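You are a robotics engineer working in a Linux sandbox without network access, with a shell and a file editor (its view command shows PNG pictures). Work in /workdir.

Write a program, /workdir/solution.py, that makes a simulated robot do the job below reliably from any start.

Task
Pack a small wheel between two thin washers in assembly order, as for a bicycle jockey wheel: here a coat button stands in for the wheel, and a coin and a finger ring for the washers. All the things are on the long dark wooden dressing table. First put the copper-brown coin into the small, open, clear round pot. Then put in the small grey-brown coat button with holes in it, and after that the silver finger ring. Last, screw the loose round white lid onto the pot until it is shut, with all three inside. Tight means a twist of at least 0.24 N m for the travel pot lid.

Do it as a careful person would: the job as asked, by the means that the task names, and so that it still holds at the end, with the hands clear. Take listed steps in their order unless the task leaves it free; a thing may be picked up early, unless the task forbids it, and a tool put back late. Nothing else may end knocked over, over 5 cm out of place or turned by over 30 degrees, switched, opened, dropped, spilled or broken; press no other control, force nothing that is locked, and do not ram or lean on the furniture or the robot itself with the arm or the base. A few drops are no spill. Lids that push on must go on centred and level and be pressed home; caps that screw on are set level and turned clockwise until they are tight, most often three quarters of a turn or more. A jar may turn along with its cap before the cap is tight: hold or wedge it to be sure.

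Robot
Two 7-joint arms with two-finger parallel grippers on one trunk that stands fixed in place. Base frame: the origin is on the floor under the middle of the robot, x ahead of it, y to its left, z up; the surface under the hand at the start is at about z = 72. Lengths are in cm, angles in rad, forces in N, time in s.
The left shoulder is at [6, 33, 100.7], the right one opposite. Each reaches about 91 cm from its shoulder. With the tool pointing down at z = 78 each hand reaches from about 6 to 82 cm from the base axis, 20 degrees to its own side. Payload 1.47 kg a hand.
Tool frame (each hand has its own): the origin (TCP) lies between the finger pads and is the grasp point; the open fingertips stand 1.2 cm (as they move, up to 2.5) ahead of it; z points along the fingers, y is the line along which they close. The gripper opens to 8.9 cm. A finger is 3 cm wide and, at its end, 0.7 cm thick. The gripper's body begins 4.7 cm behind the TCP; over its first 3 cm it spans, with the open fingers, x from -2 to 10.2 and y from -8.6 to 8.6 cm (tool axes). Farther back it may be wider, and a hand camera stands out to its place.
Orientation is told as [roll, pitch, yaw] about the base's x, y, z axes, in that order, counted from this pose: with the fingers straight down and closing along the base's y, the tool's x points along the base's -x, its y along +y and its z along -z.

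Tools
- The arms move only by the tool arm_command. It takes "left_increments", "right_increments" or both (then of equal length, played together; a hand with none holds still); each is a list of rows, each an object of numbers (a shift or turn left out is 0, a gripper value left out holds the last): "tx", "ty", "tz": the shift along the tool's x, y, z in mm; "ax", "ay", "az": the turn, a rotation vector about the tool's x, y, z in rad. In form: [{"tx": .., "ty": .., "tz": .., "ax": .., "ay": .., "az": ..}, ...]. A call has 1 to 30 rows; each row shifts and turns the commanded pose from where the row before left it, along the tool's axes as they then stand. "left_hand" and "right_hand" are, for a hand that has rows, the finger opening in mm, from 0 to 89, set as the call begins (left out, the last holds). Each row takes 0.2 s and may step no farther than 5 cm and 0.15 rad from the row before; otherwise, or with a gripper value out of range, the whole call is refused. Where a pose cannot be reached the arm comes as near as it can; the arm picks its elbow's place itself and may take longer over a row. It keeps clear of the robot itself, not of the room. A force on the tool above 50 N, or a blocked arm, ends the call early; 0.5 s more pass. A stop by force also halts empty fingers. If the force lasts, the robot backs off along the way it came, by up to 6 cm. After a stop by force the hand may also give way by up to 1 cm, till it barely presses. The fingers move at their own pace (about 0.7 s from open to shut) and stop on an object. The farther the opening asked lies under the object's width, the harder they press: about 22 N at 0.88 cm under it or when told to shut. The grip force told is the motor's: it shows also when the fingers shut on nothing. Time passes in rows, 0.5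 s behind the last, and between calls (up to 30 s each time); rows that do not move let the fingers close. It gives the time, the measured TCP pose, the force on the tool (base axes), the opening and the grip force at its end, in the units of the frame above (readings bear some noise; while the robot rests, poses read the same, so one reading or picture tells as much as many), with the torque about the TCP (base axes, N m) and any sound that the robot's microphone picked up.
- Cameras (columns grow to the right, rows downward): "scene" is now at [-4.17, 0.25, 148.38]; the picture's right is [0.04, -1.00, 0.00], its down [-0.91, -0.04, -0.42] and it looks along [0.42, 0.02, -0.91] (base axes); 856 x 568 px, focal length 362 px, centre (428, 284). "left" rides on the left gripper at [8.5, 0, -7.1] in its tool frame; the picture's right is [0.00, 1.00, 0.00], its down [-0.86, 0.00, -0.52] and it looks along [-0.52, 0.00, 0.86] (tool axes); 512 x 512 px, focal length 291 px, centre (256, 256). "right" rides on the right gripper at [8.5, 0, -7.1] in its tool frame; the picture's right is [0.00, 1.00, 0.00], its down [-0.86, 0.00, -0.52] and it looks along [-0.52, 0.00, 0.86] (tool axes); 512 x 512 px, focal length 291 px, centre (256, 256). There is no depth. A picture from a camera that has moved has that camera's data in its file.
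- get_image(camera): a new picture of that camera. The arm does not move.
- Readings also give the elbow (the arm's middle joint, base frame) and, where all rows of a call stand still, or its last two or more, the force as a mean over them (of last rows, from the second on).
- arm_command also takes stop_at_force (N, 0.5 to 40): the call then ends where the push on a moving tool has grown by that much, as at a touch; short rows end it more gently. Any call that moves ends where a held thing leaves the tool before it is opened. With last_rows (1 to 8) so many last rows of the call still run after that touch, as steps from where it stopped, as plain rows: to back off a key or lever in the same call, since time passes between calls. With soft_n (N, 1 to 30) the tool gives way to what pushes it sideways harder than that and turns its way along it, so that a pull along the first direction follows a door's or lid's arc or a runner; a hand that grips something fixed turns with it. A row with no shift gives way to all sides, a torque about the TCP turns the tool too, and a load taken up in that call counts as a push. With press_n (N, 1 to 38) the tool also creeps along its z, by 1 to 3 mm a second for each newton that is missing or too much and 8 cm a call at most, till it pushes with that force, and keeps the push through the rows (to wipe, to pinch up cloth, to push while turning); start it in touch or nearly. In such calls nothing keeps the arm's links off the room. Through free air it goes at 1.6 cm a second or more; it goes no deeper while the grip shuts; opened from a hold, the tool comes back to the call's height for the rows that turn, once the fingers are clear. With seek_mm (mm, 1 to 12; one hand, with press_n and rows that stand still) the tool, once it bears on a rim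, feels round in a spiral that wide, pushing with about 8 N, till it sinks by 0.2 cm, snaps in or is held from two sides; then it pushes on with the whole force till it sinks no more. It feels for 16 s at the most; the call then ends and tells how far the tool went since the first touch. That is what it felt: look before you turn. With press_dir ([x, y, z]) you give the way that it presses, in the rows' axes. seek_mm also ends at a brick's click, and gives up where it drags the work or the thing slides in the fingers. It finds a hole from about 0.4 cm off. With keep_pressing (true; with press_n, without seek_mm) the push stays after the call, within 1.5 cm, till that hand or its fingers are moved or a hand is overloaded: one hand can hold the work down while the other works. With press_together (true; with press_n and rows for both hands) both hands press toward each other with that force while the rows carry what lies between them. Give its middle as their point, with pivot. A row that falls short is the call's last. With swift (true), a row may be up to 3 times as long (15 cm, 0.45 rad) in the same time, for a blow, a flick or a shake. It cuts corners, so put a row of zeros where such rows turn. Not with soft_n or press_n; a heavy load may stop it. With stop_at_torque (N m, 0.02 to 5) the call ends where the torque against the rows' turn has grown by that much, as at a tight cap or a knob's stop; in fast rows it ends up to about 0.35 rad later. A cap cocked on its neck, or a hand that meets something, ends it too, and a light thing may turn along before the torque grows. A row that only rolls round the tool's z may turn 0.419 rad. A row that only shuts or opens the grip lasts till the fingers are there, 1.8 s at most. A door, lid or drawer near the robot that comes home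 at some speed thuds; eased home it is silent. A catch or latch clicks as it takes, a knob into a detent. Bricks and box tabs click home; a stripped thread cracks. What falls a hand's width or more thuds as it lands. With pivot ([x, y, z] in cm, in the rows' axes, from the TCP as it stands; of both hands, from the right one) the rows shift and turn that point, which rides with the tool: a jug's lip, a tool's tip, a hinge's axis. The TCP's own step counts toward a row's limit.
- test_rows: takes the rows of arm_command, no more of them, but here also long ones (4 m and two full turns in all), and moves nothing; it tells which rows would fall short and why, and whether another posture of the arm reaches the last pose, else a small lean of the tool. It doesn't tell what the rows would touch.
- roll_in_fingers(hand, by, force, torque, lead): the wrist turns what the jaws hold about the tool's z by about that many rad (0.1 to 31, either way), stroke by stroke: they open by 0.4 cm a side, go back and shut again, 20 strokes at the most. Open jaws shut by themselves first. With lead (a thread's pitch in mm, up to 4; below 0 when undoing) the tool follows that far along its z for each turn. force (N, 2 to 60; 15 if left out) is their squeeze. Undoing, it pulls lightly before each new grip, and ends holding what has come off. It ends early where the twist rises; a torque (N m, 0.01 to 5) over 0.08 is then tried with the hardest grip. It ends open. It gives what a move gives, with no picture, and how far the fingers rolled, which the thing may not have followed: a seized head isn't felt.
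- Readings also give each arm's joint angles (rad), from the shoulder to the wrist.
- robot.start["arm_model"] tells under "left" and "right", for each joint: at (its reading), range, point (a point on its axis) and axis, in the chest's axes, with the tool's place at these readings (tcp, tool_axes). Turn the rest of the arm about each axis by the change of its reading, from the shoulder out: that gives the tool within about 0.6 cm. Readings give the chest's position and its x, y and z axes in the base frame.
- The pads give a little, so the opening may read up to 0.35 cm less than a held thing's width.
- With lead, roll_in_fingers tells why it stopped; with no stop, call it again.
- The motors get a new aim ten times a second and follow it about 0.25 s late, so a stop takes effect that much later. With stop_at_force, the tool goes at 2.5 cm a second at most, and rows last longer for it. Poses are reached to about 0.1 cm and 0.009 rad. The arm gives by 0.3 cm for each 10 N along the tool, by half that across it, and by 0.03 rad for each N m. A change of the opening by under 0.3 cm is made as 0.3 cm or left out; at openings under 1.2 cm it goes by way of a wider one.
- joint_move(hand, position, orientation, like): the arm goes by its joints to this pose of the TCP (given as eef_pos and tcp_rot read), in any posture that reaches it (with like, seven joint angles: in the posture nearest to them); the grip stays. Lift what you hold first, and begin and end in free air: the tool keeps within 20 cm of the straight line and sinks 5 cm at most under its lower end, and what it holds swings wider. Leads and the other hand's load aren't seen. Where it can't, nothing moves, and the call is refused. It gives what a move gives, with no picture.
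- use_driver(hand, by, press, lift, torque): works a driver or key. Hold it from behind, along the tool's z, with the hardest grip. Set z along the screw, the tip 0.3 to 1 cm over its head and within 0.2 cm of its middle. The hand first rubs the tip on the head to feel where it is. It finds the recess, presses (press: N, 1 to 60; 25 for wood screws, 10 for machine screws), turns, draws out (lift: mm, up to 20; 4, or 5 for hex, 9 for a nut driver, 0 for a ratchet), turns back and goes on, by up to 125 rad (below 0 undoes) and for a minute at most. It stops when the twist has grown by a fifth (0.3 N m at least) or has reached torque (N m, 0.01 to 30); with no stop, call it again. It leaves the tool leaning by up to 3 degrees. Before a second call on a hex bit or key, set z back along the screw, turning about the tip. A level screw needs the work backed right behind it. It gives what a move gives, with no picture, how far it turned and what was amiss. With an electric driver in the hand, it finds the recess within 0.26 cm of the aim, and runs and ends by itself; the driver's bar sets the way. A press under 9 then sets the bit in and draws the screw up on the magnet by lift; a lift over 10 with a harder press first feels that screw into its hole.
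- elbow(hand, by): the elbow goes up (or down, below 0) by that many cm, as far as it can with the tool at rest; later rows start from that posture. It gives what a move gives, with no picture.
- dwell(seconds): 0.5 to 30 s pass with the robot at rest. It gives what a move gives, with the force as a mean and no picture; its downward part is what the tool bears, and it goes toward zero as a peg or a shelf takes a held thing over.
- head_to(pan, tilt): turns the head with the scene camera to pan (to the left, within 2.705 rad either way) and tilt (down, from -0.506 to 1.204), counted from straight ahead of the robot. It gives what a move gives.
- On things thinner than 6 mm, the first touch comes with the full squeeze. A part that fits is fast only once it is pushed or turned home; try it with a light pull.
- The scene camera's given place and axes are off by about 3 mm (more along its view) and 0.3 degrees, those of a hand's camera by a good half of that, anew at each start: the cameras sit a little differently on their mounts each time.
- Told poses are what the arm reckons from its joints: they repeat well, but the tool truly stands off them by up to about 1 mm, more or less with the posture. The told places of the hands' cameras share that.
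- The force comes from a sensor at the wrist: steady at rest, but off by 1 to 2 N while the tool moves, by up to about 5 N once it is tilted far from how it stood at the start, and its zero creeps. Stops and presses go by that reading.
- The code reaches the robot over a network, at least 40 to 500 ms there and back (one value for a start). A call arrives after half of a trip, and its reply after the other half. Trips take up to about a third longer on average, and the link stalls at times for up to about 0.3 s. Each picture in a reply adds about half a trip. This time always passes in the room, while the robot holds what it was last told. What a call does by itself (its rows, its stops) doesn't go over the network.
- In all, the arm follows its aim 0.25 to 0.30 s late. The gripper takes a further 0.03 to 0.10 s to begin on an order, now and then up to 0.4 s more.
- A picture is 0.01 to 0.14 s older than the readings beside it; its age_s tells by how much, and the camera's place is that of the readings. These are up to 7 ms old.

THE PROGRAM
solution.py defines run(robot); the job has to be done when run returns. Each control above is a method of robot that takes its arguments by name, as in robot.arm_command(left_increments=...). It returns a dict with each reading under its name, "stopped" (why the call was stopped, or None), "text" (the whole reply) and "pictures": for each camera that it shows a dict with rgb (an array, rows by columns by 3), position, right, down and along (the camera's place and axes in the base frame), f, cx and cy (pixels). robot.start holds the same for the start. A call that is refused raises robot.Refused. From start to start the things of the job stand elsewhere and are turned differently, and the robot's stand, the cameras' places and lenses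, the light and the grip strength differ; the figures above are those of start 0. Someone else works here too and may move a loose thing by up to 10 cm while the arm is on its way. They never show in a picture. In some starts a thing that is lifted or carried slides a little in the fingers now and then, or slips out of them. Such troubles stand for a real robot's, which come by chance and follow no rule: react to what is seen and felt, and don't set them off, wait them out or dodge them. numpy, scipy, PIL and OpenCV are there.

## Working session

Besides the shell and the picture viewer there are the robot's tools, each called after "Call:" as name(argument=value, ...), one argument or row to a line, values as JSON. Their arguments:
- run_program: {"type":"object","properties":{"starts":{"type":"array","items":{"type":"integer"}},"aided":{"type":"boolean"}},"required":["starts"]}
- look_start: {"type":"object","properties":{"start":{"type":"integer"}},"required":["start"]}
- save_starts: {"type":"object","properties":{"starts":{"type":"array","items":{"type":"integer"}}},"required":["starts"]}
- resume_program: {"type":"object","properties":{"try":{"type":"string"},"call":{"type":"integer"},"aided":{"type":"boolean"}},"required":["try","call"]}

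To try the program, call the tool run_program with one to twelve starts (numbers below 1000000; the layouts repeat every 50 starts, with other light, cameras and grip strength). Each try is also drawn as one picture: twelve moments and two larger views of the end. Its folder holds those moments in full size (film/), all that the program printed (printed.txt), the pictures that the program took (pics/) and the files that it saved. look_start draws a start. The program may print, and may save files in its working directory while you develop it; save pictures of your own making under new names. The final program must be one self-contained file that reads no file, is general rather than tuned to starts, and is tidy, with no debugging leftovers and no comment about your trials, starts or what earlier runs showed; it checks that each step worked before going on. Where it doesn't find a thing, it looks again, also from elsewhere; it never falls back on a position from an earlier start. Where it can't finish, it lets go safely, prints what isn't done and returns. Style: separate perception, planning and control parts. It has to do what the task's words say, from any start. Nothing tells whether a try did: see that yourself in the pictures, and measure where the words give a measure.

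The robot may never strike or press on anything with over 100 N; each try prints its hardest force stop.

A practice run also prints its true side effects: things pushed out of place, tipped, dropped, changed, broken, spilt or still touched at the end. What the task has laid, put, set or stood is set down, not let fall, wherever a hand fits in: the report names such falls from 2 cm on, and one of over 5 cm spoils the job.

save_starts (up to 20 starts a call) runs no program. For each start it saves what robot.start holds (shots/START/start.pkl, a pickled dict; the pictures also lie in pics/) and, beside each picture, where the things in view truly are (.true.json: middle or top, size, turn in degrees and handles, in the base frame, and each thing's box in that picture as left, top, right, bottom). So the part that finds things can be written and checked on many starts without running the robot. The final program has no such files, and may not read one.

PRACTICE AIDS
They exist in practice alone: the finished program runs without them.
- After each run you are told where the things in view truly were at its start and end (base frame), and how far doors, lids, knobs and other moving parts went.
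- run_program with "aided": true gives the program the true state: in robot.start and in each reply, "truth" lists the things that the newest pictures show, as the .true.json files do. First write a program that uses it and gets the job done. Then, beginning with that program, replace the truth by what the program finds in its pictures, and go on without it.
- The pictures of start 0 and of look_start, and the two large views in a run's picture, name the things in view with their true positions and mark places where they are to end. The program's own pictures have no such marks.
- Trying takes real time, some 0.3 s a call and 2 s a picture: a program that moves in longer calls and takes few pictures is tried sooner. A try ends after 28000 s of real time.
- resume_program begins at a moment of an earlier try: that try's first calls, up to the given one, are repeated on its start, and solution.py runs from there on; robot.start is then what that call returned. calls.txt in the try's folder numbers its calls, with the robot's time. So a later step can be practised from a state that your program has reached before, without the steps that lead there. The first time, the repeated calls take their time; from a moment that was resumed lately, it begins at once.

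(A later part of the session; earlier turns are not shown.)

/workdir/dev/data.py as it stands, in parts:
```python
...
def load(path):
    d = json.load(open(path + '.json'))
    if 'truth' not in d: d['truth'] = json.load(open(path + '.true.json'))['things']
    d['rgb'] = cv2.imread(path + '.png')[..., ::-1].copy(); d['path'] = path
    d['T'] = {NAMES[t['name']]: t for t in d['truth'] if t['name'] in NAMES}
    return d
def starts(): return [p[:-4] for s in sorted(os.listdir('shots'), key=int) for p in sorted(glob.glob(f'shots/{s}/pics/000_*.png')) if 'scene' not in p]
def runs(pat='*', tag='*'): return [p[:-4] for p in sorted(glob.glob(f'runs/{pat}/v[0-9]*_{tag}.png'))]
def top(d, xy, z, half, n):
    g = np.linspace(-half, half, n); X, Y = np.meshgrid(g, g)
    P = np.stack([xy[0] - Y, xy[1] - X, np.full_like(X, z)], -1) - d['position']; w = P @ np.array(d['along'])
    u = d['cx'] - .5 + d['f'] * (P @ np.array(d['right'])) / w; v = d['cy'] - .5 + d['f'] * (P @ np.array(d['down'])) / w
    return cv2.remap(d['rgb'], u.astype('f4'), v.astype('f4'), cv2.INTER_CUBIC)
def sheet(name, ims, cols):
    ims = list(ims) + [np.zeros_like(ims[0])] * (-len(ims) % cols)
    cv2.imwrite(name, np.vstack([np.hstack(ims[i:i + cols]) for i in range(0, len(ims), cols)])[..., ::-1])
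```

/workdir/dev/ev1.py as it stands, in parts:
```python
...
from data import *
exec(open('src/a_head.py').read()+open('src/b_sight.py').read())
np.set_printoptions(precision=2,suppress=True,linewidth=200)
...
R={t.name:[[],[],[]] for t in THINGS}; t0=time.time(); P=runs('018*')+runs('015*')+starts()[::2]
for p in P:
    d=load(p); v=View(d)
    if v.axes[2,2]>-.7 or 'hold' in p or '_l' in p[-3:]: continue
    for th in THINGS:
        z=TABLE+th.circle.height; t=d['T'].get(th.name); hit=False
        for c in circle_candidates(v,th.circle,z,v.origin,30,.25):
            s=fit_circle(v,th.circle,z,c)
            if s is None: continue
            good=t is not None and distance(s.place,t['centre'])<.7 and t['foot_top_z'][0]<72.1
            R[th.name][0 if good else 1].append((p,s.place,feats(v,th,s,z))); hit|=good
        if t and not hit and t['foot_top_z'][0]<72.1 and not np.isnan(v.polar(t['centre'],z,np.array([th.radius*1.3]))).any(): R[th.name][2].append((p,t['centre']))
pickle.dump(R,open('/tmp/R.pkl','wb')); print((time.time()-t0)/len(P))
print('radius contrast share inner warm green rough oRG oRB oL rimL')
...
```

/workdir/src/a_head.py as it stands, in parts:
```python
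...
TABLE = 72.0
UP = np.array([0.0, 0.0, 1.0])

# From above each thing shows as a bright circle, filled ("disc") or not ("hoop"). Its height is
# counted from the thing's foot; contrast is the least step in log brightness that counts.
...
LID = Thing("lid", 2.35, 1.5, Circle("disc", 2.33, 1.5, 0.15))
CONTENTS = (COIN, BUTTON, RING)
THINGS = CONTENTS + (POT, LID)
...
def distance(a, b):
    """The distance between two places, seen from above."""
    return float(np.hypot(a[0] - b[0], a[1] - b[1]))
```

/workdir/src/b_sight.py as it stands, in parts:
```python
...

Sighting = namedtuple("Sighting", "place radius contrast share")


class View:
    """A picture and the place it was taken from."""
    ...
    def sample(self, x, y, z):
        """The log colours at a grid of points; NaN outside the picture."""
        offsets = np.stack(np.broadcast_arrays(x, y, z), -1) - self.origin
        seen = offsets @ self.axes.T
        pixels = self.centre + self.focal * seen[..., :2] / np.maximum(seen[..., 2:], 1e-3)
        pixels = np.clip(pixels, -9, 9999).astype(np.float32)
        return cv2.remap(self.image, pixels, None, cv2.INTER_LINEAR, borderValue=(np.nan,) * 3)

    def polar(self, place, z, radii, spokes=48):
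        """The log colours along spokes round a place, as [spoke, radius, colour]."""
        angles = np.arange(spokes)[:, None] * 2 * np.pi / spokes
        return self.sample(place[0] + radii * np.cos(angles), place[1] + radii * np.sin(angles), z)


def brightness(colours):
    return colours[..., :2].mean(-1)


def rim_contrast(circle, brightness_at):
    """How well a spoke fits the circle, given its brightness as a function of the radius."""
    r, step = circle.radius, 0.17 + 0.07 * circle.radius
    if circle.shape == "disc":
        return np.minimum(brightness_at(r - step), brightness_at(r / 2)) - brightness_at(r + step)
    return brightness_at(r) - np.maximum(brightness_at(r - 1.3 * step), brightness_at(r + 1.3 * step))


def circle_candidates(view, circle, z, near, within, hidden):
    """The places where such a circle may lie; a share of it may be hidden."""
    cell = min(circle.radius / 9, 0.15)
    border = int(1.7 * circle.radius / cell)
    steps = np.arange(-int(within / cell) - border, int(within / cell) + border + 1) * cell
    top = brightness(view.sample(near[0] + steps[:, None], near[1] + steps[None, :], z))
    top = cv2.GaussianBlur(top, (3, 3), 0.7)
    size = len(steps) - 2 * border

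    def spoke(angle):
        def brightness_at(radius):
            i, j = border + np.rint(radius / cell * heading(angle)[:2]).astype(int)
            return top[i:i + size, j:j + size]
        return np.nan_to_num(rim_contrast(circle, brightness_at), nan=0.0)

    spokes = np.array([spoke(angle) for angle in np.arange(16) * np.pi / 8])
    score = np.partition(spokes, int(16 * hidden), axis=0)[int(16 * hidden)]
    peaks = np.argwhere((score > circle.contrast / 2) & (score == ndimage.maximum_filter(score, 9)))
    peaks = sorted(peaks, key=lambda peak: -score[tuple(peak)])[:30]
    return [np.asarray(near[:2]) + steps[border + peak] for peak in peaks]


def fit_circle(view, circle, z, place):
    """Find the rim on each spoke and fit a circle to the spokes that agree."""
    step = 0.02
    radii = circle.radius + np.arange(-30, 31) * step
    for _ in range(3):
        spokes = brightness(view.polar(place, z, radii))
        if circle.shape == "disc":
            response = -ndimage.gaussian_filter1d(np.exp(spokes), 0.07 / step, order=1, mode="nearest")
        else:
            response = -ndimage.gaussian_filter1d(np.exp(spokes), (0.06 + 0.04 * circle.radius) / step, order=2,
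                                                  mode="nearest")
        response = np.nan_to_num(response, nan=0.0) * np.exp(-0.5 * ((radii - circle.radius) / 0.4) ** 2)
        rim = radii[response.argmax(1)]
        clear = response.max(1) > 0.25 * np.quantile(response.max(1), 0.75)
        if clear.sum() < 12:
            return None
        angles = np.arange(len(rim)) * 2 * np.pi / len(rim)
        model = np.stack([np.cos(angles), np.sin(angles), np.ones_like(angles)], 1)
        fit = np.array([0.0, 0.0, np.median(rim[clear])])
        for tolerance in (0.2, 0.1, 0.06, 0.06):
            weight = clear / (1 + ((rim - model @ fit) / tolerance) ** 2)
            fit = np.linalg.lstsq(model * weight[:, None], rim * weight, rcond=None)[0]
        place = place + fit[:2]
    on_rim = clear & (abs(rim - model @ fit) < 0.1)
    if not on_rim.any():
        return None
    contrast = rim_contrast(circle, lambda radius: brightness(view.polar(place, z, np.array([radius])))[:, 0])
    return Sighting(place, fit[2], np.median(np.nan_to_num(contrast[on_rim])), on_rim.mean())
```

View /tmp/m.png

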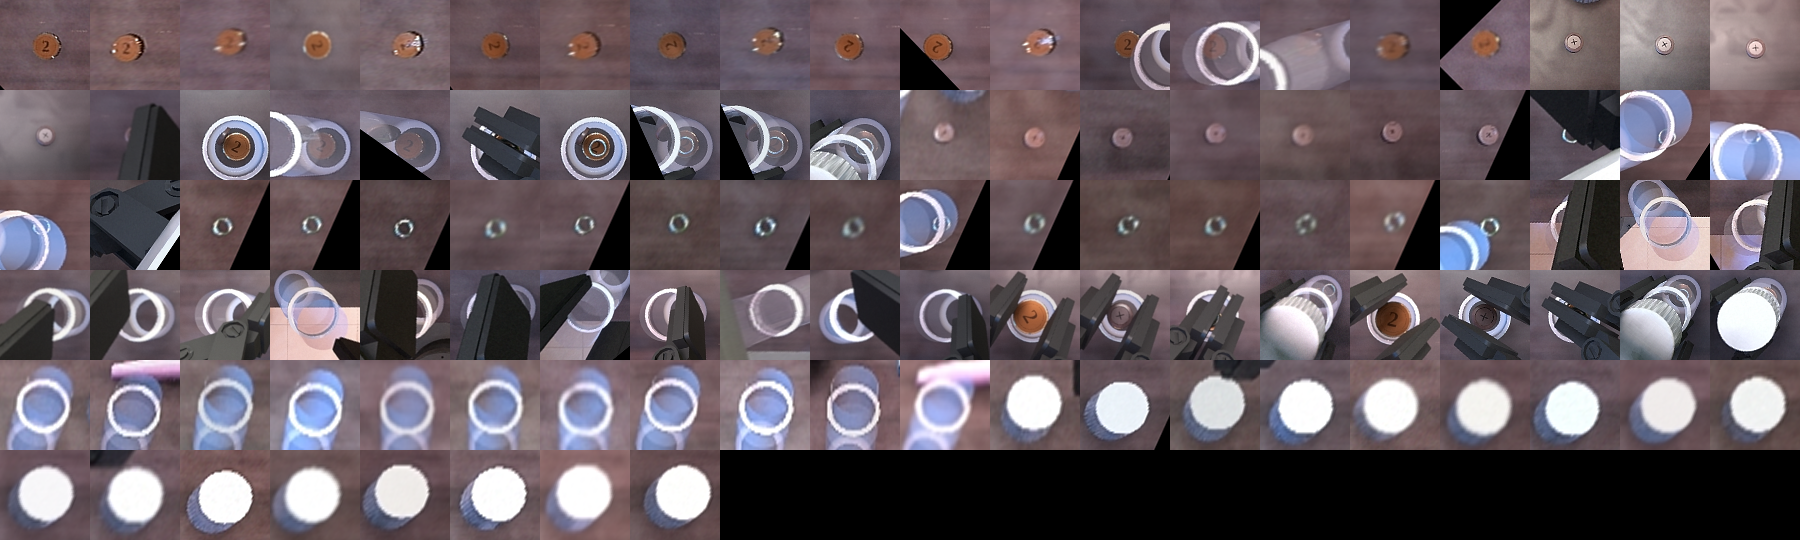

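```bash
cd /workdir; python3 - <<'EOF'
s=open('src/a_head.py').read()
i=s.index('# From above each thing'); j=s.index('CONTENTS =')
s=s[:i]+'''# From above each thing shows as a circle, filled ("disc") or not ("hoop"), at some height over its
# foot. It is brighter than the table in a mix of log red, green and blue, by contrast at least.
Circle = namedtuple("Circle", "shape radius height mix contrast")
Thing = namedtuple("Thing", "name radius height circle")
COIN = Thing("coin", 1.2, 0.2, Circle("disc", 1.18, 0.2, (1.4, 0.0, -0.7), 0.15))
BUTTON = Thing("button", 0.9, 0.35, Circle("disc", 0.86, 0.3, (1.0, 0.0, 0.0), 0.08))
RING = Thing("ring", 0.8, 0.2, Circle("hoop", 0.69, 0.15, (-0.3, 1.3, 0.0), 0.2))
POT = Thing("pot", 2.45, 6.2, Circle("hoop", 2.18, 5.0, (0.5, 0.5, 0.0), 0.12))
LID = Thing("lid", 2.35, 1.5, Circle("disc", 2.37, 1.5, (0.4, 0.4, 0.2), 0.25))
'''+s[j:]
open('src/a_head.py','w').write(s)
s=open('src/b_sight.py').read()
s=s.replace('''def brightness(colours):
    return colours[..., :2].mean(-1)


''','')
s=s.replace("top = brightness(view.sample(near[0] + steps[:, None], near[1] + steps[None, :], z))","top = view.sample(near[0] + steps[:, None], near[1] + steps[None, :], z) @ np.float32(circle.mix)")
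s=s.replace("spokes = brightness(view.polar(place, z, radii))","spokes = view.polar(place, z, radii) @ circle.mix")
s=s.replace("brightness(view.polar(place, z, np.array([radius])))[:, 0])","view.polar(place, z, np.array([radius]))[:, 0] @ circle.mix)")
s=s.replace('''        return np.minimum(brightness_at(r - step), brightness_at(r / 2)) - brightness_at(r + step)''','''        inside = np.minimum(brightness_at(r - step), brightness_at(r / 2))
        return inside - np.maximum(brightness_at(r + step), brightness_at(r + 2 * step))''')
s=s.replace("border = int(1.7 * circle.radius / cell)","border = int((1.2 * circle.radius + 0.5) / cell)")
open('src/b_sight.py','w').write(s)
e=open('dev/ev1.py').read()
e=e.replace("v.origin,30,.25)","[57,4],34,.25)").replace("for p in P:","for p in P:")
e+='''
ims=[]
for th in THINGS:
    b=[x for x in R[th.name][1] if abs(x[2][0]-th.circle.radius)<.13 and x[2][1]>th.circle.contrast and x[2][2]>.7 and (th is POT or x[2][6]<.3)]
    print(th.name,'false',len(b))
    for x in b[::max(1,len(b)//14)][:14]: print('  ',x[0][5:],x[1],np.array(x[2]))
    l=[top(load(x[0]),x[1],TABLE+th.circle.height,4,90) for x in b[::max(1,len(b)//14)][:14]]; ims+=l+[np.zeros((90,90,3),'u1')]*(20-len(l))
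a=cv2.imread('/tmp/m.png'); sheet('/tmp/m2.png',ims,20); cv2.imwrite('/tmp/m.png',np.vstack([a,cv2.imread('/tmp/m2.png')]))
'''
open('dev/ev1.py','w').write(e)
EOF
python3 dev/ev1.py
```

```text
0.4441500474821846
radius contrast share inner warm green rough oRG oRB oL rimL
coin 97 1204 missed 17
[[ 1.09  0.09  0.6  -0.08 -0.14 -0.15  0.04  0.03 -0.03  4.49  4.59]
 [ 1.11  0.1   0.85  0.01 -0.11 -0.1   0.04  0.07 -0.02  4.56  4.63]
 [ 1.22  0.58  0.98  0.14  0.66 -0.04  0.07  0.13  0.07  4.83  5.23]
 [ 1.27  0.73  1.    0.57  0.75  0.09  0.16  0.2   0.16  5.22  5.59]
 [ 1.29  0.77  1.    0.61  0.76  0.1   0.18  0.2   0.17  5.27  5.62]]
button 132 4461 missed 13
[[ 0.59  0.06  0.42  0.1  -0.07 -0.1   0.03  0.04 -0.13  4.42  4.6 ]
 [ 0.74  0.17  0.83  0.26  0.03 -0.05  0.03  0.07 -0.05  4.51  4.67]
 [ 0.86  0.32  1.    0.32  0.07 -0.02  0.05  0.16  0.1   4.72  4.86]
 [ 0.88  0.45  1.    0.42  0.12  0.    0.16  0.22  0.21  4.93  5.02]
 [ 0.89  0.59  1.    0.69  0.14  0.06  0.41  0.24  0.25  4.98  5.05]]
ring 89 11 missed 8
[[ 0.64  0.18  0.83 -0.24 -0.17  0.13  0.04  0.04 -0.07  4.48  4.64]
 [ 0.66  0.26  0.88 -0.2  -0.16  0.14  0.04  0.08 -0.01  4.51  4.97]
 [ 0.69  0.83  1.   -0.1  -0.02  0.21  0.06  0.17  0.12  4.65  5.29]
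 [ 0.7   0.96  1.   -0.02  0.    0.27  0.13  0.22  0.23  4.84  5.5 ]
 [ 0.7   1.02  1.    0.01  0.02  0.29  0.18  0.23  0.25  4.87  5.53]]
pot 103 1 missed 23
[[ 2.05  0.17  0.65 -0.34 -0.7  -0.02  0.08 -0.02 -0.19  4.34  5.29]
 [ 2.12  0.19  0.71 -0.12 -0.56  0.04  0.09  0.03 -0.06  4.49  5.37]
 [ 2.17  0.49  1.    0.12 -0.23  0.12  0.2   0.12  0.06  4.83  5.56]
 [ 2.2   0.72  1.    0.37  0.42  0.18  0.49  0.2   0.17  5.14  5.62]
 [ 2.22  0.75  1.    0.4   0.47  0.23  0.53  0.23  0.18  5.28  5.62]]
lid 144 180 missed 2
[[ 2.33  0.39  0.73  0.4  -0.23  0.02  0.08  0.01 -0.09  4.25  4.96]
 [ 2.34  0.48  0.9   0.48 -0.21  0.05  0.09  0.06 -0.04  4.49  5.06]
 [ 2.38  0.74  1.    0.81 -0.1   0.13  0.13  0.15  0.11  4.79  5.31]
 [ 2.43  0.94  1.    1.02  0.01  0.18  0.23  0.22  0.22  5.13  5.46]
 [ 2.43  1.04  1.    1.18  0.05  0.19  0.58  0.24  0.25  5.21  5.54]]
coin false 19
   018_start50/v14_lidV [46.7  18.71] [ 1.17  0.45  0.83  0.13  0.49 -0.12  0.05  0.19  0.18  4.86  4.87]
   018_start75/v12_high_ring [ 71.54 -18.01] [ 1.16  0.4   0.71 -0.46  0.61 -0.38  0.21  0.28  0.29  4.5   4.09]
   015_start21/v05_in_coin [69.42 27.46] [ 1.25  0.68  0.98 -0.26  0.87 -0.18  0.18  0.05 -0.06  5.32  5.31]
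   015_start21/v09_in_button [69.44 27.48] [ 1.25  0.37  1.   -0.48  0.71 -0.18  0.19  0.04 -0.06  5.33  5.26]
   015_start21/v13_in_ring [69.44 27.5 ] [ 1.25  0.53  0.81 -0.25  0.84 -0.15  0.17  0.04 -0.04  5.3   5.23]
   015_start21/v25_done [23.25 10.08] [ 1.06  0.17  0.71  0.11 -0.01  0.01  0.26  0.02  0.03  3.83  3.56]
   015_start9/v05_in_coin [53.2   4.59] [ 1.26  0.73  0.96 -0.52  0.83 -0.17  0.23  0.06 -0.01  5.34  5.26]
   015_start9/v06_high_button [53.5  4.7] [ 1.24  0.35  0.83  0.2   0.22 -0.13  0.26  0.   -0.15  5.    5.28]
   015_start9/v09_in_button [53.35  4.45] [ 1.24  0.65  1.   -0.6   0.86 -0.18  0.24 -0.04 -0.17  5.27  5.14]
   015_start9/v13_in_ring [53.34  4.49] [ 1.25  0.17  1.   -0.67  0.66 -0.19  0.26 -0.03 -0.16  5.23  5.07]
   015_start9/v19_cal2_lid [ 76.38 -18.58] [ 1.15  0.26  0.71 -0.43  0.41 -0.37  0.21  0.32  0.34  4.19  3.78]
   /0/pics/000_left [ 71.27 -17.97] [ 1.05  0.23  0.75 -0.36  0.48 -0.16  0.24  0.44  0.45  4.37  4.13]
   /1/pics/000_left [ 81.02 -29.1 ] [ 1.07  0.24  0.71  0.73  0.22 -0.09  0.17  0.11  0.04  4.02  4.22]
   /2/pics/000_left [ 76.3  -22.91] [ 1.1   0.18  0.79 -0.43  0.47 -0.25  0.29  0.41  0.41  4.52  4.18]
button false 32
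   018_start50/v01_survey [66.35 17.3 ] [ 0.88  0.11  0.81  0.09 -0.01  0.    0.08  0.08  0.09  5.14  5.17]
   018_start57/v07_cal0_button [ 86.87 -25.07] [ 0.78  0.17  0.71  0.31 -0.46  0.13  0.27  0.11  0.25  4.95  4.95]
   018_start67/v14_lidV [ 63.18 -15.58] [ 0.89  0.1   0.71  0.15 -0.    0.02  0.12  0.12  0.11  5.19  5.31]
   018_start79/v12_high_ring [ 87.65 -22.96] [ 0.99  0.13  0.81  0.39 -0.42  0.11  0.29  0.31  0.44  4.59  5.04]
   015_start21/v04_over_coin [76.19 22.69] [ 0.88  0.1   0.83  0.1  -0.    0.01  0.08  0.12  0.1   5.15  5.2 ]
   015_start21/v05_in_coin [76.15 22.71] [ 0.89  0.1   0.81  0.1  -0.    0.01  0.08  0.12  0.1   5.21  5.26]
   015_start21/v09_in_button [76.18 22.69] [ 0.88  0.1   0.81  0.1  -0.    0.01  0.08  0.12  0.1   5.22  5.27]
   015_start21/v13_in_ring [76.15 22.71] [ 0.88  0.12  0.77  0.1  -0.01  0.01  0.07  0.12  0.1   5.21  5.26]
   015_start9/v01_survey [78.17 12.19] [ 0.98  0.29  0.71  0.36 -0.37  0.3   0.09  0.15  0.13  5.08  5.44]
   /13/pics/000_left [ 80.17 -15.08] [ 0.77  0.41  0.73  0.73  0.25 -0.18  0.21  0.01 -0.15  4.09  4.44]
   /15/pics/000_left [72.64  5.25] [ 0.76  0.42  0.77  0.67 -0.12  0.02  0.1   0.19  0.15  4.8   5.11]
   /18/pics/000_left [72.99 10.11] [ 0.75  0.38  0.79  0.56 -0.11  0.02  0.09  0.17  0.1   5.    5.19]
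   /21/pics/000_left [77.9  14.91] [ 0.78  0.44  0.77  0.64 -0.13  0.01  0.1   0.21  0.14  4.81  5.09]
   /28/pics/000_left [77.9  15.09] [ 0.78  0.43  0.75  0.68 -0.1   0.03  0.1   0.18  0.1   4.83  5.13]
ring false 2
   015_start9/v18_cal1_lid [53.5   4.66] [ 0.71  0.47  0.81 -0.03  0.09  0.09  0.29  0.03 -0.05  4.92  5.28]
   015_start9/v20_lidV [53.5   4.68] [ 0.71  0.4   0.98 -0.03  0.09  0.09  0.28  0.02 -0.05  4.87  5.26]
pot false 1
   018_start75/v14_lidV [47.19 12.47] [ 2.15  0.47  1.    0.12 -0.08  0.12  0.15  0.14  0.07  4.77  5.58]
lid false 11
   018_start51/v05_high_coin [61.04  0.8 ] [ 2.34  0.29  0.85  0.36 -0.41  0.1   0.08  0.17  0.11  4.82  5.01]
   018_start67/v09_cal2_button [ 45.14 -16.64] [ 2.3   0.47  0.75  0.53 -0.49  0.08  0.13  0.2   0.16  4.65  4.77]
   018_start79/v08_cal1_button [ 57.04 -10.82] [ 2.34  0.41  0.71  0.35 -0.59  0.16  0.19  0.16  0.1   4.61  4.86]
   018_start79/v09_cal2_button [ 56.95 -11.14] [ 2.31  0.4   0.79  0.4  -0.52  0.12  0.29  0.15  0.1   4.67  4.82]
   015_start9/v02_high_coin [53.09  5.21] [ 2.34  0.38  0.77  0.41 -0.57  0.11  0.08  0.2   0.17  4.79  4.95]
   015_start9/v03_low_coin [53.04  5.35] [ 2.34  0.41  0.71  0.36 -0.66  0.2   0.08  0.21  0.19  4.79  5.01]
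   /17/pics/000_left [ 45.06 -16.58] [ 2.35  0.36  0.75  0.4  -0.46  0.16  0.2   0.2   0.18  4.63  4.87]
   /19/pics/000_left [ 47.14 -10.42] [ 2.34  0.36  0.88  0.4  -0.55  0.14  0.12  0.14  0.12  4.64  4.85]
   /29/pics/000_left [65.  -7.7] [ 2.4   0.7   1.    0.81 -0.06  0.09  0.12  0.11  0.06  4.81  5.38]
   /38/pics/000_left [60.2  -3.74] [ 2.42  0.91  0.98  0.97 -0.15  0.16  0.09  0.19  0.16  4.65  5.46]
   /39/pics/000_left [50.36 -9.58] [ 2.37  0.52  0.71  0.5  -0.62  0.19  0.14  0.14  0.1   4.67  5.05]
```

View /tmp/m.png

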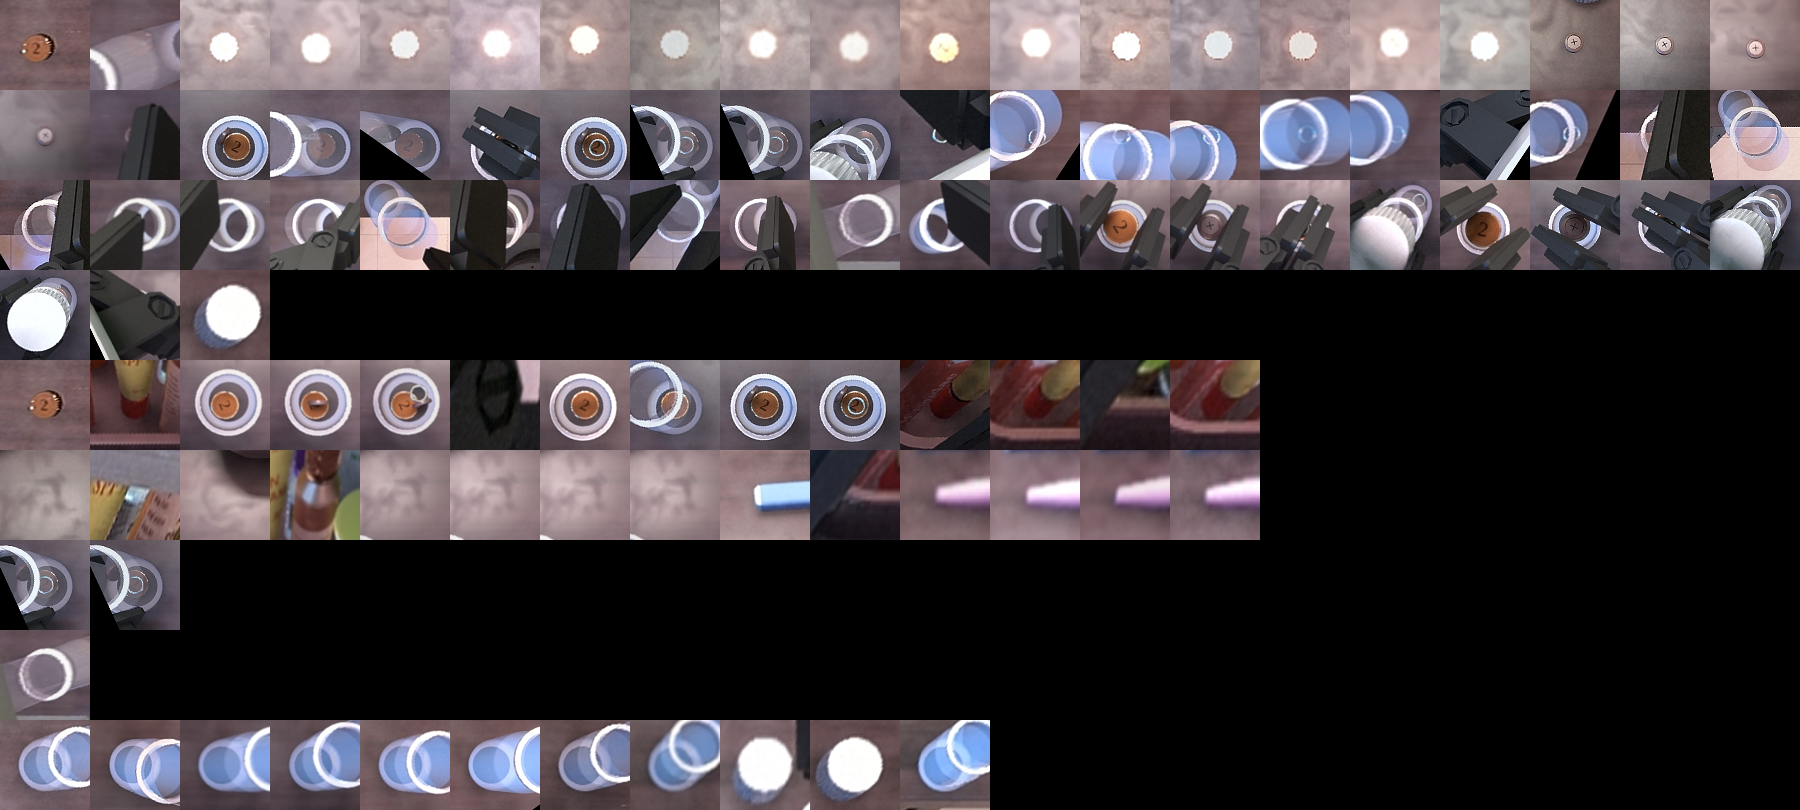

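```bash
cd /workdir; python3 - <<'EOF'
s=open('src/a_head.py').read()
i=s.index('# From above each thing'); j=s.index('CONTENTS =')
s=s[:i]+'''# From above each thing shows as a circle, filled ("disc") or not ("hoop"), at some height over its
# foot. In a mix of log red, green and blue it is brighter than the table by contrast or more.
Circle = namedtuple("Circle", "shape radius height mix contrast")
Thing = namedtuple("Thing", "name radius height circle")
COIN = Thing("coin", 1.2, 0.2, Circle("disc", 1.2, 0.2, (1.3, 0.0, -0.4), 0.14))
BUTTON = Thing("button", 0.9, 0.35, Circle("disc", 0.86, 0.3, (1.0, 0.0, 0.0), 0.11))
RING = Thing("ring", 0.8, 0.2, Circle("hoop", 0.69, 0.15, (-0.3, 1.3, 0.0), 0.15))
POT = Thing("pot", 2.45, 6.2, Circle("hoop", 2.18, 5.0, (0.5, 0.5, 0.0), 0.08))
LID = Thing("lid", 2.35, 1.5, Circle("disc", 2.37, 1.5, (0.8, 0.4, -0.2), 0.25))
'''+s[j:]
open('src/a_head.py','w').write(s)
s=open('src/b_sight.py').read()
i=s.index('    on_rim = clear')
s=s[:i]+'''    return place, fit[2], np.mean(clear & (abs(rim - model @ fit) < 0.1))


def stands_alone(view, thing, z, place):
    """Whether plain table top lies round a circle, and a disc's face is not bluer than that."""
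    radius = thing.circle.radius
    around = view.polar(place, z, radius + np.linspace(0.5, 1.6, 8)).reshape(-1, 3)
    around = around[~np.isnan(around[:, 0])]
    table = np.median(around, axis=0)
    roughness = np.median(abs(around - table).max(axis=1))
    face = np.nanmedian(view.polar(place, z, radius * np.linspace(0.2, 0.6, 4)), axis=(0, 1)) - table
    return roughness < 0.15 + 0.04 * thing.height and face[2] - face[0] < 0.33


def find(view, thing, near, within, hidden=0.2, foot=TABLE):
    """Where a picture shows the thing within some distance of a place, or None."""
    circle, z = thing.circle, foot + thing.circle.height
    best, best_quality = None, 0.0
    for candidate in circle_candidates(view, circle, z, near, within, hidden):
        fit = fit_circle(view, circle, z, candidate)
        if fit is None:
            continue
        place, radius, share = fit
        spokes = rim_contrast(circle, lambda r: view.polar(place, z, np.array([r]))[:, 0] @ circle.mix)
        contrast = np.quantile(np.nan_to_num(spokes), hidden)
        fits = abs(radius - circle.radius) < 0.12 and share > 0.97 - hidden and contrast > circle.contrast
        if fits and share * contrast > best_quality and (thing is POT or stands_alone(view, thing, z, place)):
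            best, best_quality = place, share * contrast
    return best


def camera_offset(sightings, z):
    """How far a hand's camera sits off its told place, in tool axes, and how well that fits.

    Each sighting is (view, tool axes, place) of one and the same circle at height z.
    """
    rows, places = [np.hstack([0.05 * np.eye(3), np.zeros((3, 2))])], [np.zeros(3)]
    for view, axes, place in sightings:
        slope = (place - view.origin[:2]) / (z - view.origin[2])
        rows.append(np.hstack([np.outer(slope, axes[2]) - axes[:2], np.eye(2)]))
        places.append(place)
    rows, places = np.vstack(rows), np.concatenate(places)
    solution = np.linalg.lstsq(rows, places, rcond=None)[0]
    return solution[:3], abs(rows @ solution - places).max()
'''
s=s.replace('''Sighting = namedtuple("Sighting", "place radius contrast share")


''','')
s=s.replace('"""Find the rim on each spoke and fit a circle to the spokes that agree."""','"""Fit a circle to the rim as each spoke shows it: its middle, radius and share of the spokes."""')
s=s.replace("[:30]","[:40]")
open('src/b_sight.py','w').write(s)
EOF
cat > dev/ev2.py <<'EOF'
import sys, time; sys.path.insert(0,'dev')
from data import *
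exec(open('src/a_head.py').read()+open('src/b_sight.py').read())
np.set_printoptions(precision=2,suppress=True,linewidth=200)
import warnings; warnings.simplefilter('ignore')
P=[p for a in sys.argv[1:] for p in (starts() if a=='s' else runs(a))]
R={t.name:[0,[],[]] for t in THINGS}; t0=time.time()
for p in P:
    d=load(p); v=View(d)
    if v.axes[2,2]>-.7 or 'hold' in p or '_l' in p[-3:]: continue
    for th in THINGS:
        z=TABLE+th.circle.height; t=d['T'].get(th.name); s=find(v,th,[57,4],36)
        if s is not None and t and distance(s,t['centre'])<1: R[th.name][0]+=1; continue
        if s is not None: R[th.name][1].append((p,s))
        if t and t['foot_top_z'][0]<72.1 and not np.isnan(v.polar(t['centre'],z,np.array([th.radius*1.3]))).any(): R[th.name][2].append((p,t['centre']))
print((time.time()-t0)/len(P)); ims=[]
for th in THINGS:
    g,b,m=R[th.name]; print(th.name,g,'false',len(b),'missed',len(m),[(x[0][5:],x[1].round(1).tolist()) for x in b[:5]])
    for l in (b,m):
        l=[top(load(p),c,TABLE+th.circle.height,4,80) for p,c in l[::max(1,len(l)//24)][:24]]; ims+=l+[np.zeros((80,80,3),'u1')]*(24-len(l))
sheet('/tmp/m.png',ims,24)
EOF
cat > dev/ev3.py <<'EOF'
import sys; sys.path.insert(0,'dev')
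from data import *
exec(open('src/a_head.py').read()+open('src/b_sight.py').read())
np.set_printoptions(precision=2,suppress=True,linewidth=200)
TH={t.name:t for t in THINGS}
def midline(d,v):
    A=np.array(d['axes']); p=np.array(d['tcp']); g=d['gap']/2
    ys=np.arange(-60,61)*.01; out=[]
    for sgn in (1,-1):
        P=p+(np.array([1.2,0,1.6])[None,None]+np.linspace(-.3,.3,7)[:,None,None]*[0,0,1]+(sgn*(g+.65+ys))[None,:,None]*[0,1,0])@A.T
        out.append(v.sample(P[...,0],P[...,1],P[...,2]).mean((0,2)))
    e=[ys[np.argmax(ndimage.gaussian_filter1d(o,3,order=1))] for o in out]
    return (e[0]-e[1])/2
for r in sorted(glob.glob('runs/018*')):
    r=r[5:]
    for n in ('coin','button'):
        th=TH[n]; S=[]
        for p in runs(r,'cal?_'+n):
            d=load(p); v=View(d); s=find(v,th,d['T'][n]['centre'],2)
            if s is not None: S.append((v,np.array(d['axes']),s))
        off,res=camera_offset(S,TABLE+th.circle.height); o=[]
        for tag in (['low_coin'] if n=='coin' else ['low_button','low_ring','lidV']):
            d=load(runs(r,tag)[0]); A=np.array(d['axes']); t=TH[tag[4:] if 'low' in tag else 'lid']; c=np.array(d['T'][t.name]['centre'])
            f=[find(View(d,k*A@off),t,c,2) for k in (0,1)]; fw=np.cross(A[:,1],UP)[:2]
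            o.append(f"{t.name} "+(' '.join(f"({(x-c[:2])@fw:+.2f},{(x-c[:2])@A[:2,1]:+.2f})" for x in f if x is not None)))
            if tag in('low_coin','low_ring'): o.append(f"mid {midline(d,View(d)):+.2f} -> {midline(d,View(d,A@off)):+.2f}")
        print(r[4:],len(S),off,round(res,3),' | '.join(o))
EOF
python3 dev/ev3.py; python3 dev/ev2.py '018*' '015*' s
```

```text
start50 3 [-0.13  0.1  -0.25] 0.013 coin (-0.15,-0.06) (+0.12,+0.05) | mid -0.33 -> +0.04
start50 0 [0. 0. 0.] 0.0 button  | ring (+0.16,+0.05) (+0.16,+0.05) | mid +0.05 -> +0.05 | lid (+0.31,+0.07) (+0.31,+0.07)
start51 3 [ 0.06 -0.17  0.29] 0.014 coin (+0.22,+0.08) (-0.03,-0.09) | mid -0.18 -> -0.35
start51 2 [ 0.   0.  -0.3] 0.015 button (-0.23,-0.19) (-0.01,-0.19) | ring (-0.24,-0.25) (-0.03,-0.25) | mid +0.23 -> +0.23 | lid (-0.05,-0.22) (+0.10,-0.22)
start57 3 [-0.08 -0.06 -0.01] 0.004 coin (+0.00,+0.24) (+0.06,+0.18) | mid -0.27 -> -0.33
start57 2 [-0.    0.   -0.02] 0.001 button  | ring (+0.01,+0.12) (+0.02,+0.12) | mid +0.07 -> +0.07 | lid (-0.13,+0.10) (-0.12,+0.09)
start58 3 [-0.2  -0.07 -0.1 ] 0.01 coin (-0.24,+0.19) (-0.02,+0.13) | mid -0.15 -> -0.21
start58 2 [-0.    0.    0.06] 0.003 button (+0.00,+0.02) (-0.04,+0.02) | ring (-0.04,-0.02) (-0.08,-0.02) | mid -0.33 -> -0.33 | lid (-0.06,-0.01) (-0.09,-0.01)
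start60 3 [-0.14 -0.03  0.03] 0.037 coin (+0.02,-0.09) (+0.10,-0.12) | mid -0.34 -> -0.37
start60 2 [-0.06 -0.   -0.13] 0.034 button (-0.13,-0.25) (+0.00,-0.25) | ring (-0.08,-0.30) (+0.05,-0.31) | mid +0.17 -> +0.17 | lid (-0.12,-0.29) (+0.00,-0.30)
start67 3 [-0.11 -0.03  0.15] 0.008 coin (+0.17,+0.05) (+0.13,+0.02) | mid -0.31 -> -0.34
start67 2 [ 0.08 -0.    0.1 ] 0.039 button (-0.13,-0.33) (-0.25,-0.33) | ring (-0.15,-0.38) (-0.27,-0.38) | mid -0.18 -> -0.19 | lid (-0.14,-0.17) (-0.27,-0.17)
start75 3 [-0.18 -0.17 -0.07] 0.022 coin (-0.20,+0.13) (-0.03,-0.04) | mid +0.11 -> -0.07
start75 2 [-0.06 -0.    0.  ] 0.02 button  | ring (-0.02,-0.11) (+0.01,-0.11) | mid -0.04 -> -0.04 | lid (-0.18,-0.09) (-0.12,-0.09)
start79 3 [-0.14  0.06 -0.03] 0.007 coin (-0.10,-0.07) (+0.02,-0.01) | mid -0.46 -> -0.39
start79 2 [-0.01 -0.    0.21] 0.015 button (+0.12,+0.08) (-0.02,+0.08) | ring (+0.07,+0.01) (-0.07,+0.01) | mid +0.04 -> +0.03 | lid (-0.10,+0.03) (-0.20,+0.03)
0.48432210986576385
coin 128 false 0 missed 18 []
button 121 false 5 missed 63 [('/7/pics/000_right', [73.4, 10.8]), ('/9/pics/000_right', [73.1, 10.6]), ('/18/pics/000_right', [73.3, 11.4]), ('/28/pics/000_right', [57.1, -12.0]), ('/30/pics/000_right', [72.5, 15.6])]
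ring 126 false 0 missed 11 []
pot 125 false 1 missed 31 [('018_start75/v14_lidV', [47.2, 12.5])]
lid 176 false 2 missed 6 [('/29/pics/000_left', [65.0, -7.7]), ('/29/pics/000_right', [65.5, -7.8])]
```

View /tmp/m.png

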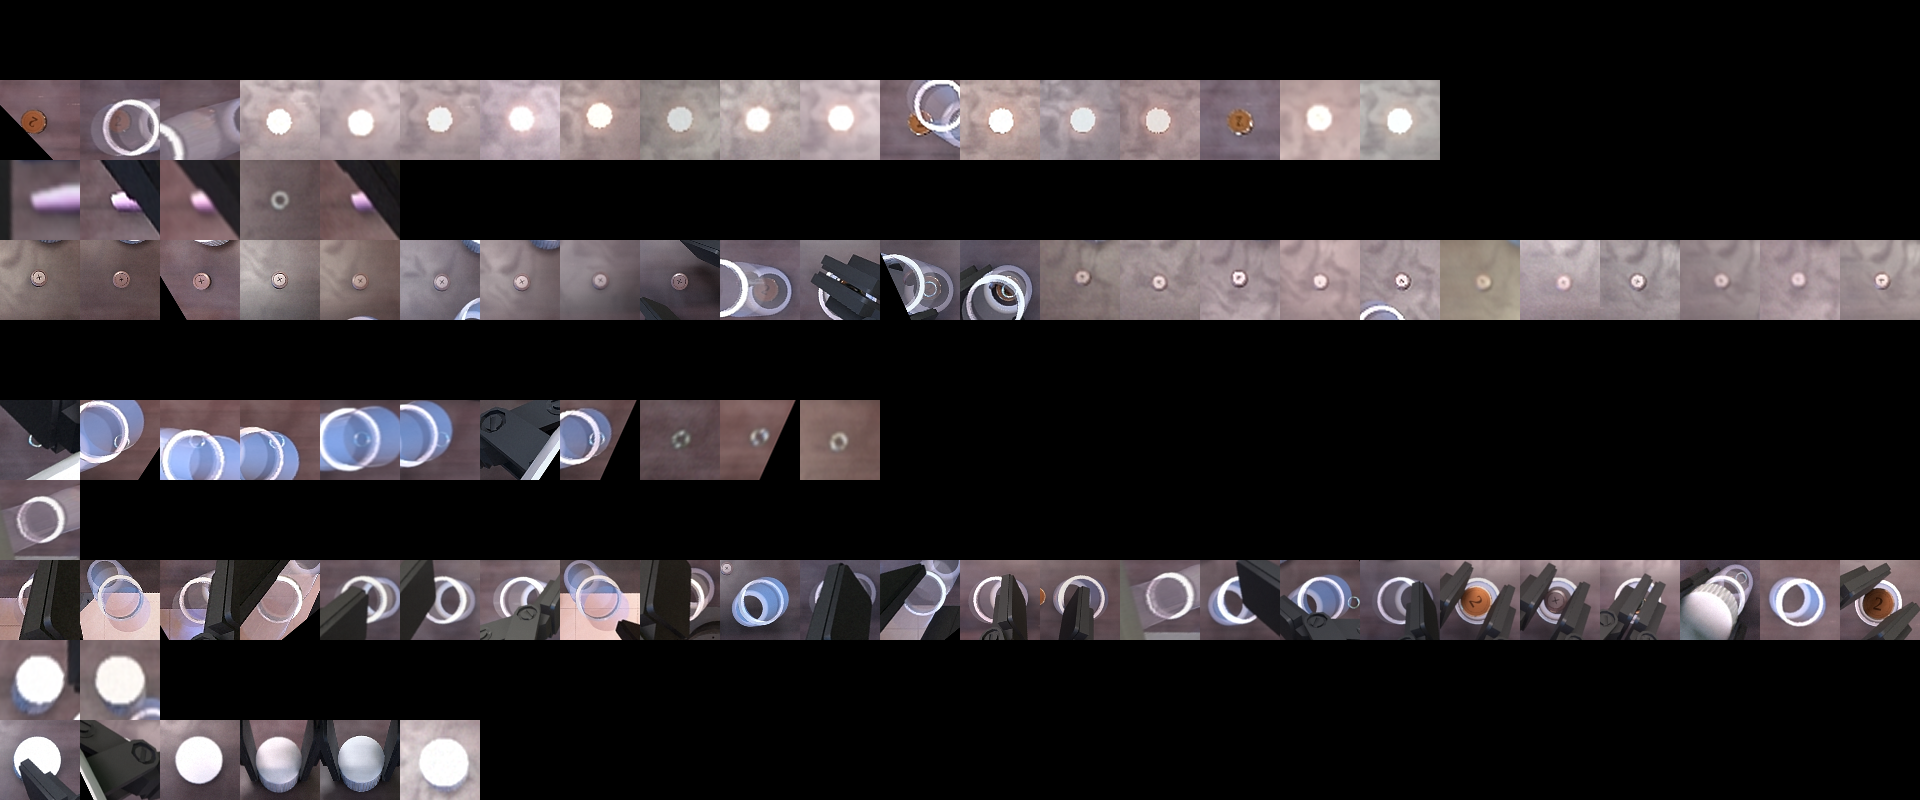

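```bash
cd /workdir
python3 - <<'EOF'
s=open('src/b_sight.py').read()
s=s.replace("inside = np.minimum(brightness_at(r - step), brightness_at(r / 2))","inside = np.maximum(brightness_at(r - step), brightness_at(r - 0.55 * step))")
i=s.index('def stands_alone'); j=s.index('def find(')
s=s[:i]+'''def looks_right(view, thing, z, place):
    """Whether plain table top lies round a circle, and its face is filled or not as it should be."""
    circle = thing.circle
    around = view.polar(place, z, circle.radius + np.linspace(0.5, 1.6, 8)).reshape(-1, 3)
    around = around[~np.isnan(around[:, 0])]
    table = np.median(around, axis=0)
    plain = np.median(abs(around - table).max(axis=1)) < 0.15 + 0.04 * thing.height
    face = np.nanmedian(view.polar(place, z, circle.radius * np.linspace(0.2, 0.6, 5)), axis=(0, 1)) - table
    filled = face @ circle.mix > 0.8 * circle.contrast
    too_blue = face[2] - face[0] > (0.33 if thing is not BUTTON else 0.05)
    return plain and not too_blue and filled == (circle.shape == "disc")


'''+s[j:]
s=s.replace("stands_alone(","looks_right(")
open('src/b_sight.py','w').write(s)
e=open('dev/ev3.py').read()
i=e.index('def midline'); j=e.index('for r in sorted')
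e=e[:i]+'''def midline(d,v):
    A=np.array(d['axes']); p=np.array(d['tcp']); g=d['gap']/2
    ys=np.arange(-30,110)*.01+g; best=[]
    for sh in np.arange(-50,51)*.01:
        o=[]
        for sgn in (1,-1):
            P=p+(np.array([1.5,0,1.6])[None,None]+np.linspace(-.8,.5,14)[:,None,None]*[0,0,1]+(sgn*ys+sh)[None,:,None]*[0,1,0])@A.T
            o.append(np.clip(ndimage.gaussian_filter1d(v.sample(P[...,0],P[...,1],P[...,2])[...,0],3,order=1),0,None))
        best.append((o[0]*o[1]).sum())
    return (np.argmax(best)-50)*.01
'''+e[j:]
open('dev/ev3.py','w').write(e)
EOF
python3 dev/ev3.py; python3 dev/ev2.py '018*' '015*' s
```

```text
start50 3 [-0.13  0.1  -0.25] 0.013 coin (-0.15,-0.06) (+0.11,+0.05) | mid -0.06 -> +0.04
start50 2 [-0.02 -0.    0.13] 0.01 button (+0.14,+0.03) (+0.06,+0.03) | ring (+0.16,+0.05) (+0.08,+0.05) | mid +0.05 -> +0.04 | lid (+0.31,+0.07) (+0.26,+0.07)
start51 3 [ 0.06 -0.17  0.29] 0.014 coin (+0.22,+0.08) (-0.03,-0.09) | mid +0.06 -> -0.10
start51 2 [ 0.   0.  -0.3] 0.015 button (-0.22,-0.19) (-0.01,-0.19) | ring (-0.24,-0.25) (-0.03,-0.25) | mid -0.16 -> -0.16 | lid (-0.05,-0.22) (+0.10,-0.22)
start57 3 [-0.08 -0.06 -0.01] 0.004 coin (+0.01,+0.24) (+0.06,+0.18) | mid +0.12 -> +0.06
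start57 2 [-0.    0.   -0.02] 0.001 button (+0.05,+0.12) (+0.06,+0.12) | ring (+0.01,+0.12) (+0.03,+0.12) | mid +0.07 -> +0.07 | lid (-0.13,+0.10) (-0.12,+0.09)
start58 3 [-0.2  -0.07 -0.1 ] 0.01 coin (-0.24,+0.19) (-0.02,+0.13) | mid +0.11 -> +0.04
start58 2 [-0.    0.    0.05] 0.003 button (+0.00,+0.02) (-0.04,+0.02) | ring (-0.04,-0.02) (-0.08,-0.02) | mid +0.06 -> +0.06 | lid (-0.06,-0.01) (-0.09,-0.02)
start60 3 [-0.15 -0.03  0.04] 0.037 coin (+0.02,-0.09) (+0.10,-0.12) | mid -0.08 -> -0.11
start60 2 [-0.06 -0.   -0.13] 0.034 button (-0.13,-0.25) (+0.00,-0.25) | ring (-0.08,-0.30) (+0.05,-0.30) | mid -0.21 -> -0.21 | lid (-0.12,-0.30) (+0.01,-0.30)
start67 3 [-0.11 -0.03  0.15] 0.007 coin (+0.17,+0.05) (+0.14,+0.01) | mid +0.08 -> +0.05
start67 2 [ 0.08 -0.    0.1 ] 0.04 button (-0.13,-0.33) (-0.25,-0.33) | ring (-0.15,-0.38) (-0.27,-0.38) | mid -0.18 -> -0.18 | lid (-0.14,-0.17) (-0.27,-0.16)
start75 3 [-0.18 -0.17 -0.07] 0.021 coin (-0.20,+0.13) (-0.03,-0.04) | mid +0.10 -> -0.07
start75 2 [-0.05 -0.    0.01] 0.019 button (+0.04,-0.07) (+0.08,-0.07) | ring (-0.02,-0.11) (+0.01,-0.11) | mid -0.04 -> -0.04 | lid (-0.18,-0.09) (-0.13,-0.09)
start79 3 [-0.14  0.06 -0.03] 0.007 coin (-0.10,-0.07) (+0.02,-0.01) | mid -0.05 -> +0.01
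start79 2 [-0.01 -0.    0.22] 0.016 button (+0.12,+0.08) (-0.02,+0.08) | ring (+0.07,+0.01) (-0.07,+0.01) | mid +0.04 -> +0.04 | lid (-0.10,+0.03) (-0.20,+0.02)
0.48699355787701076
coin 132 false 0 missed 13 []
button 127 false 0 missed 57 []
ring 126 false 0 missed 11 []
pot 125 false 1 missed 31 [('018_start75/v14_lidV', [47.2, 12.5])]
lid 178 false 4 missed 6 [('018_start57/v03_cal1_coin', [54.3, 26.8]), ('018_start57/v04_cal2_coin', [54.2, 27.1]), ('/29/pics/000_left', [65.0, -7.7]), ('/29/pics/000_right', [65.5, -7.8])]
```

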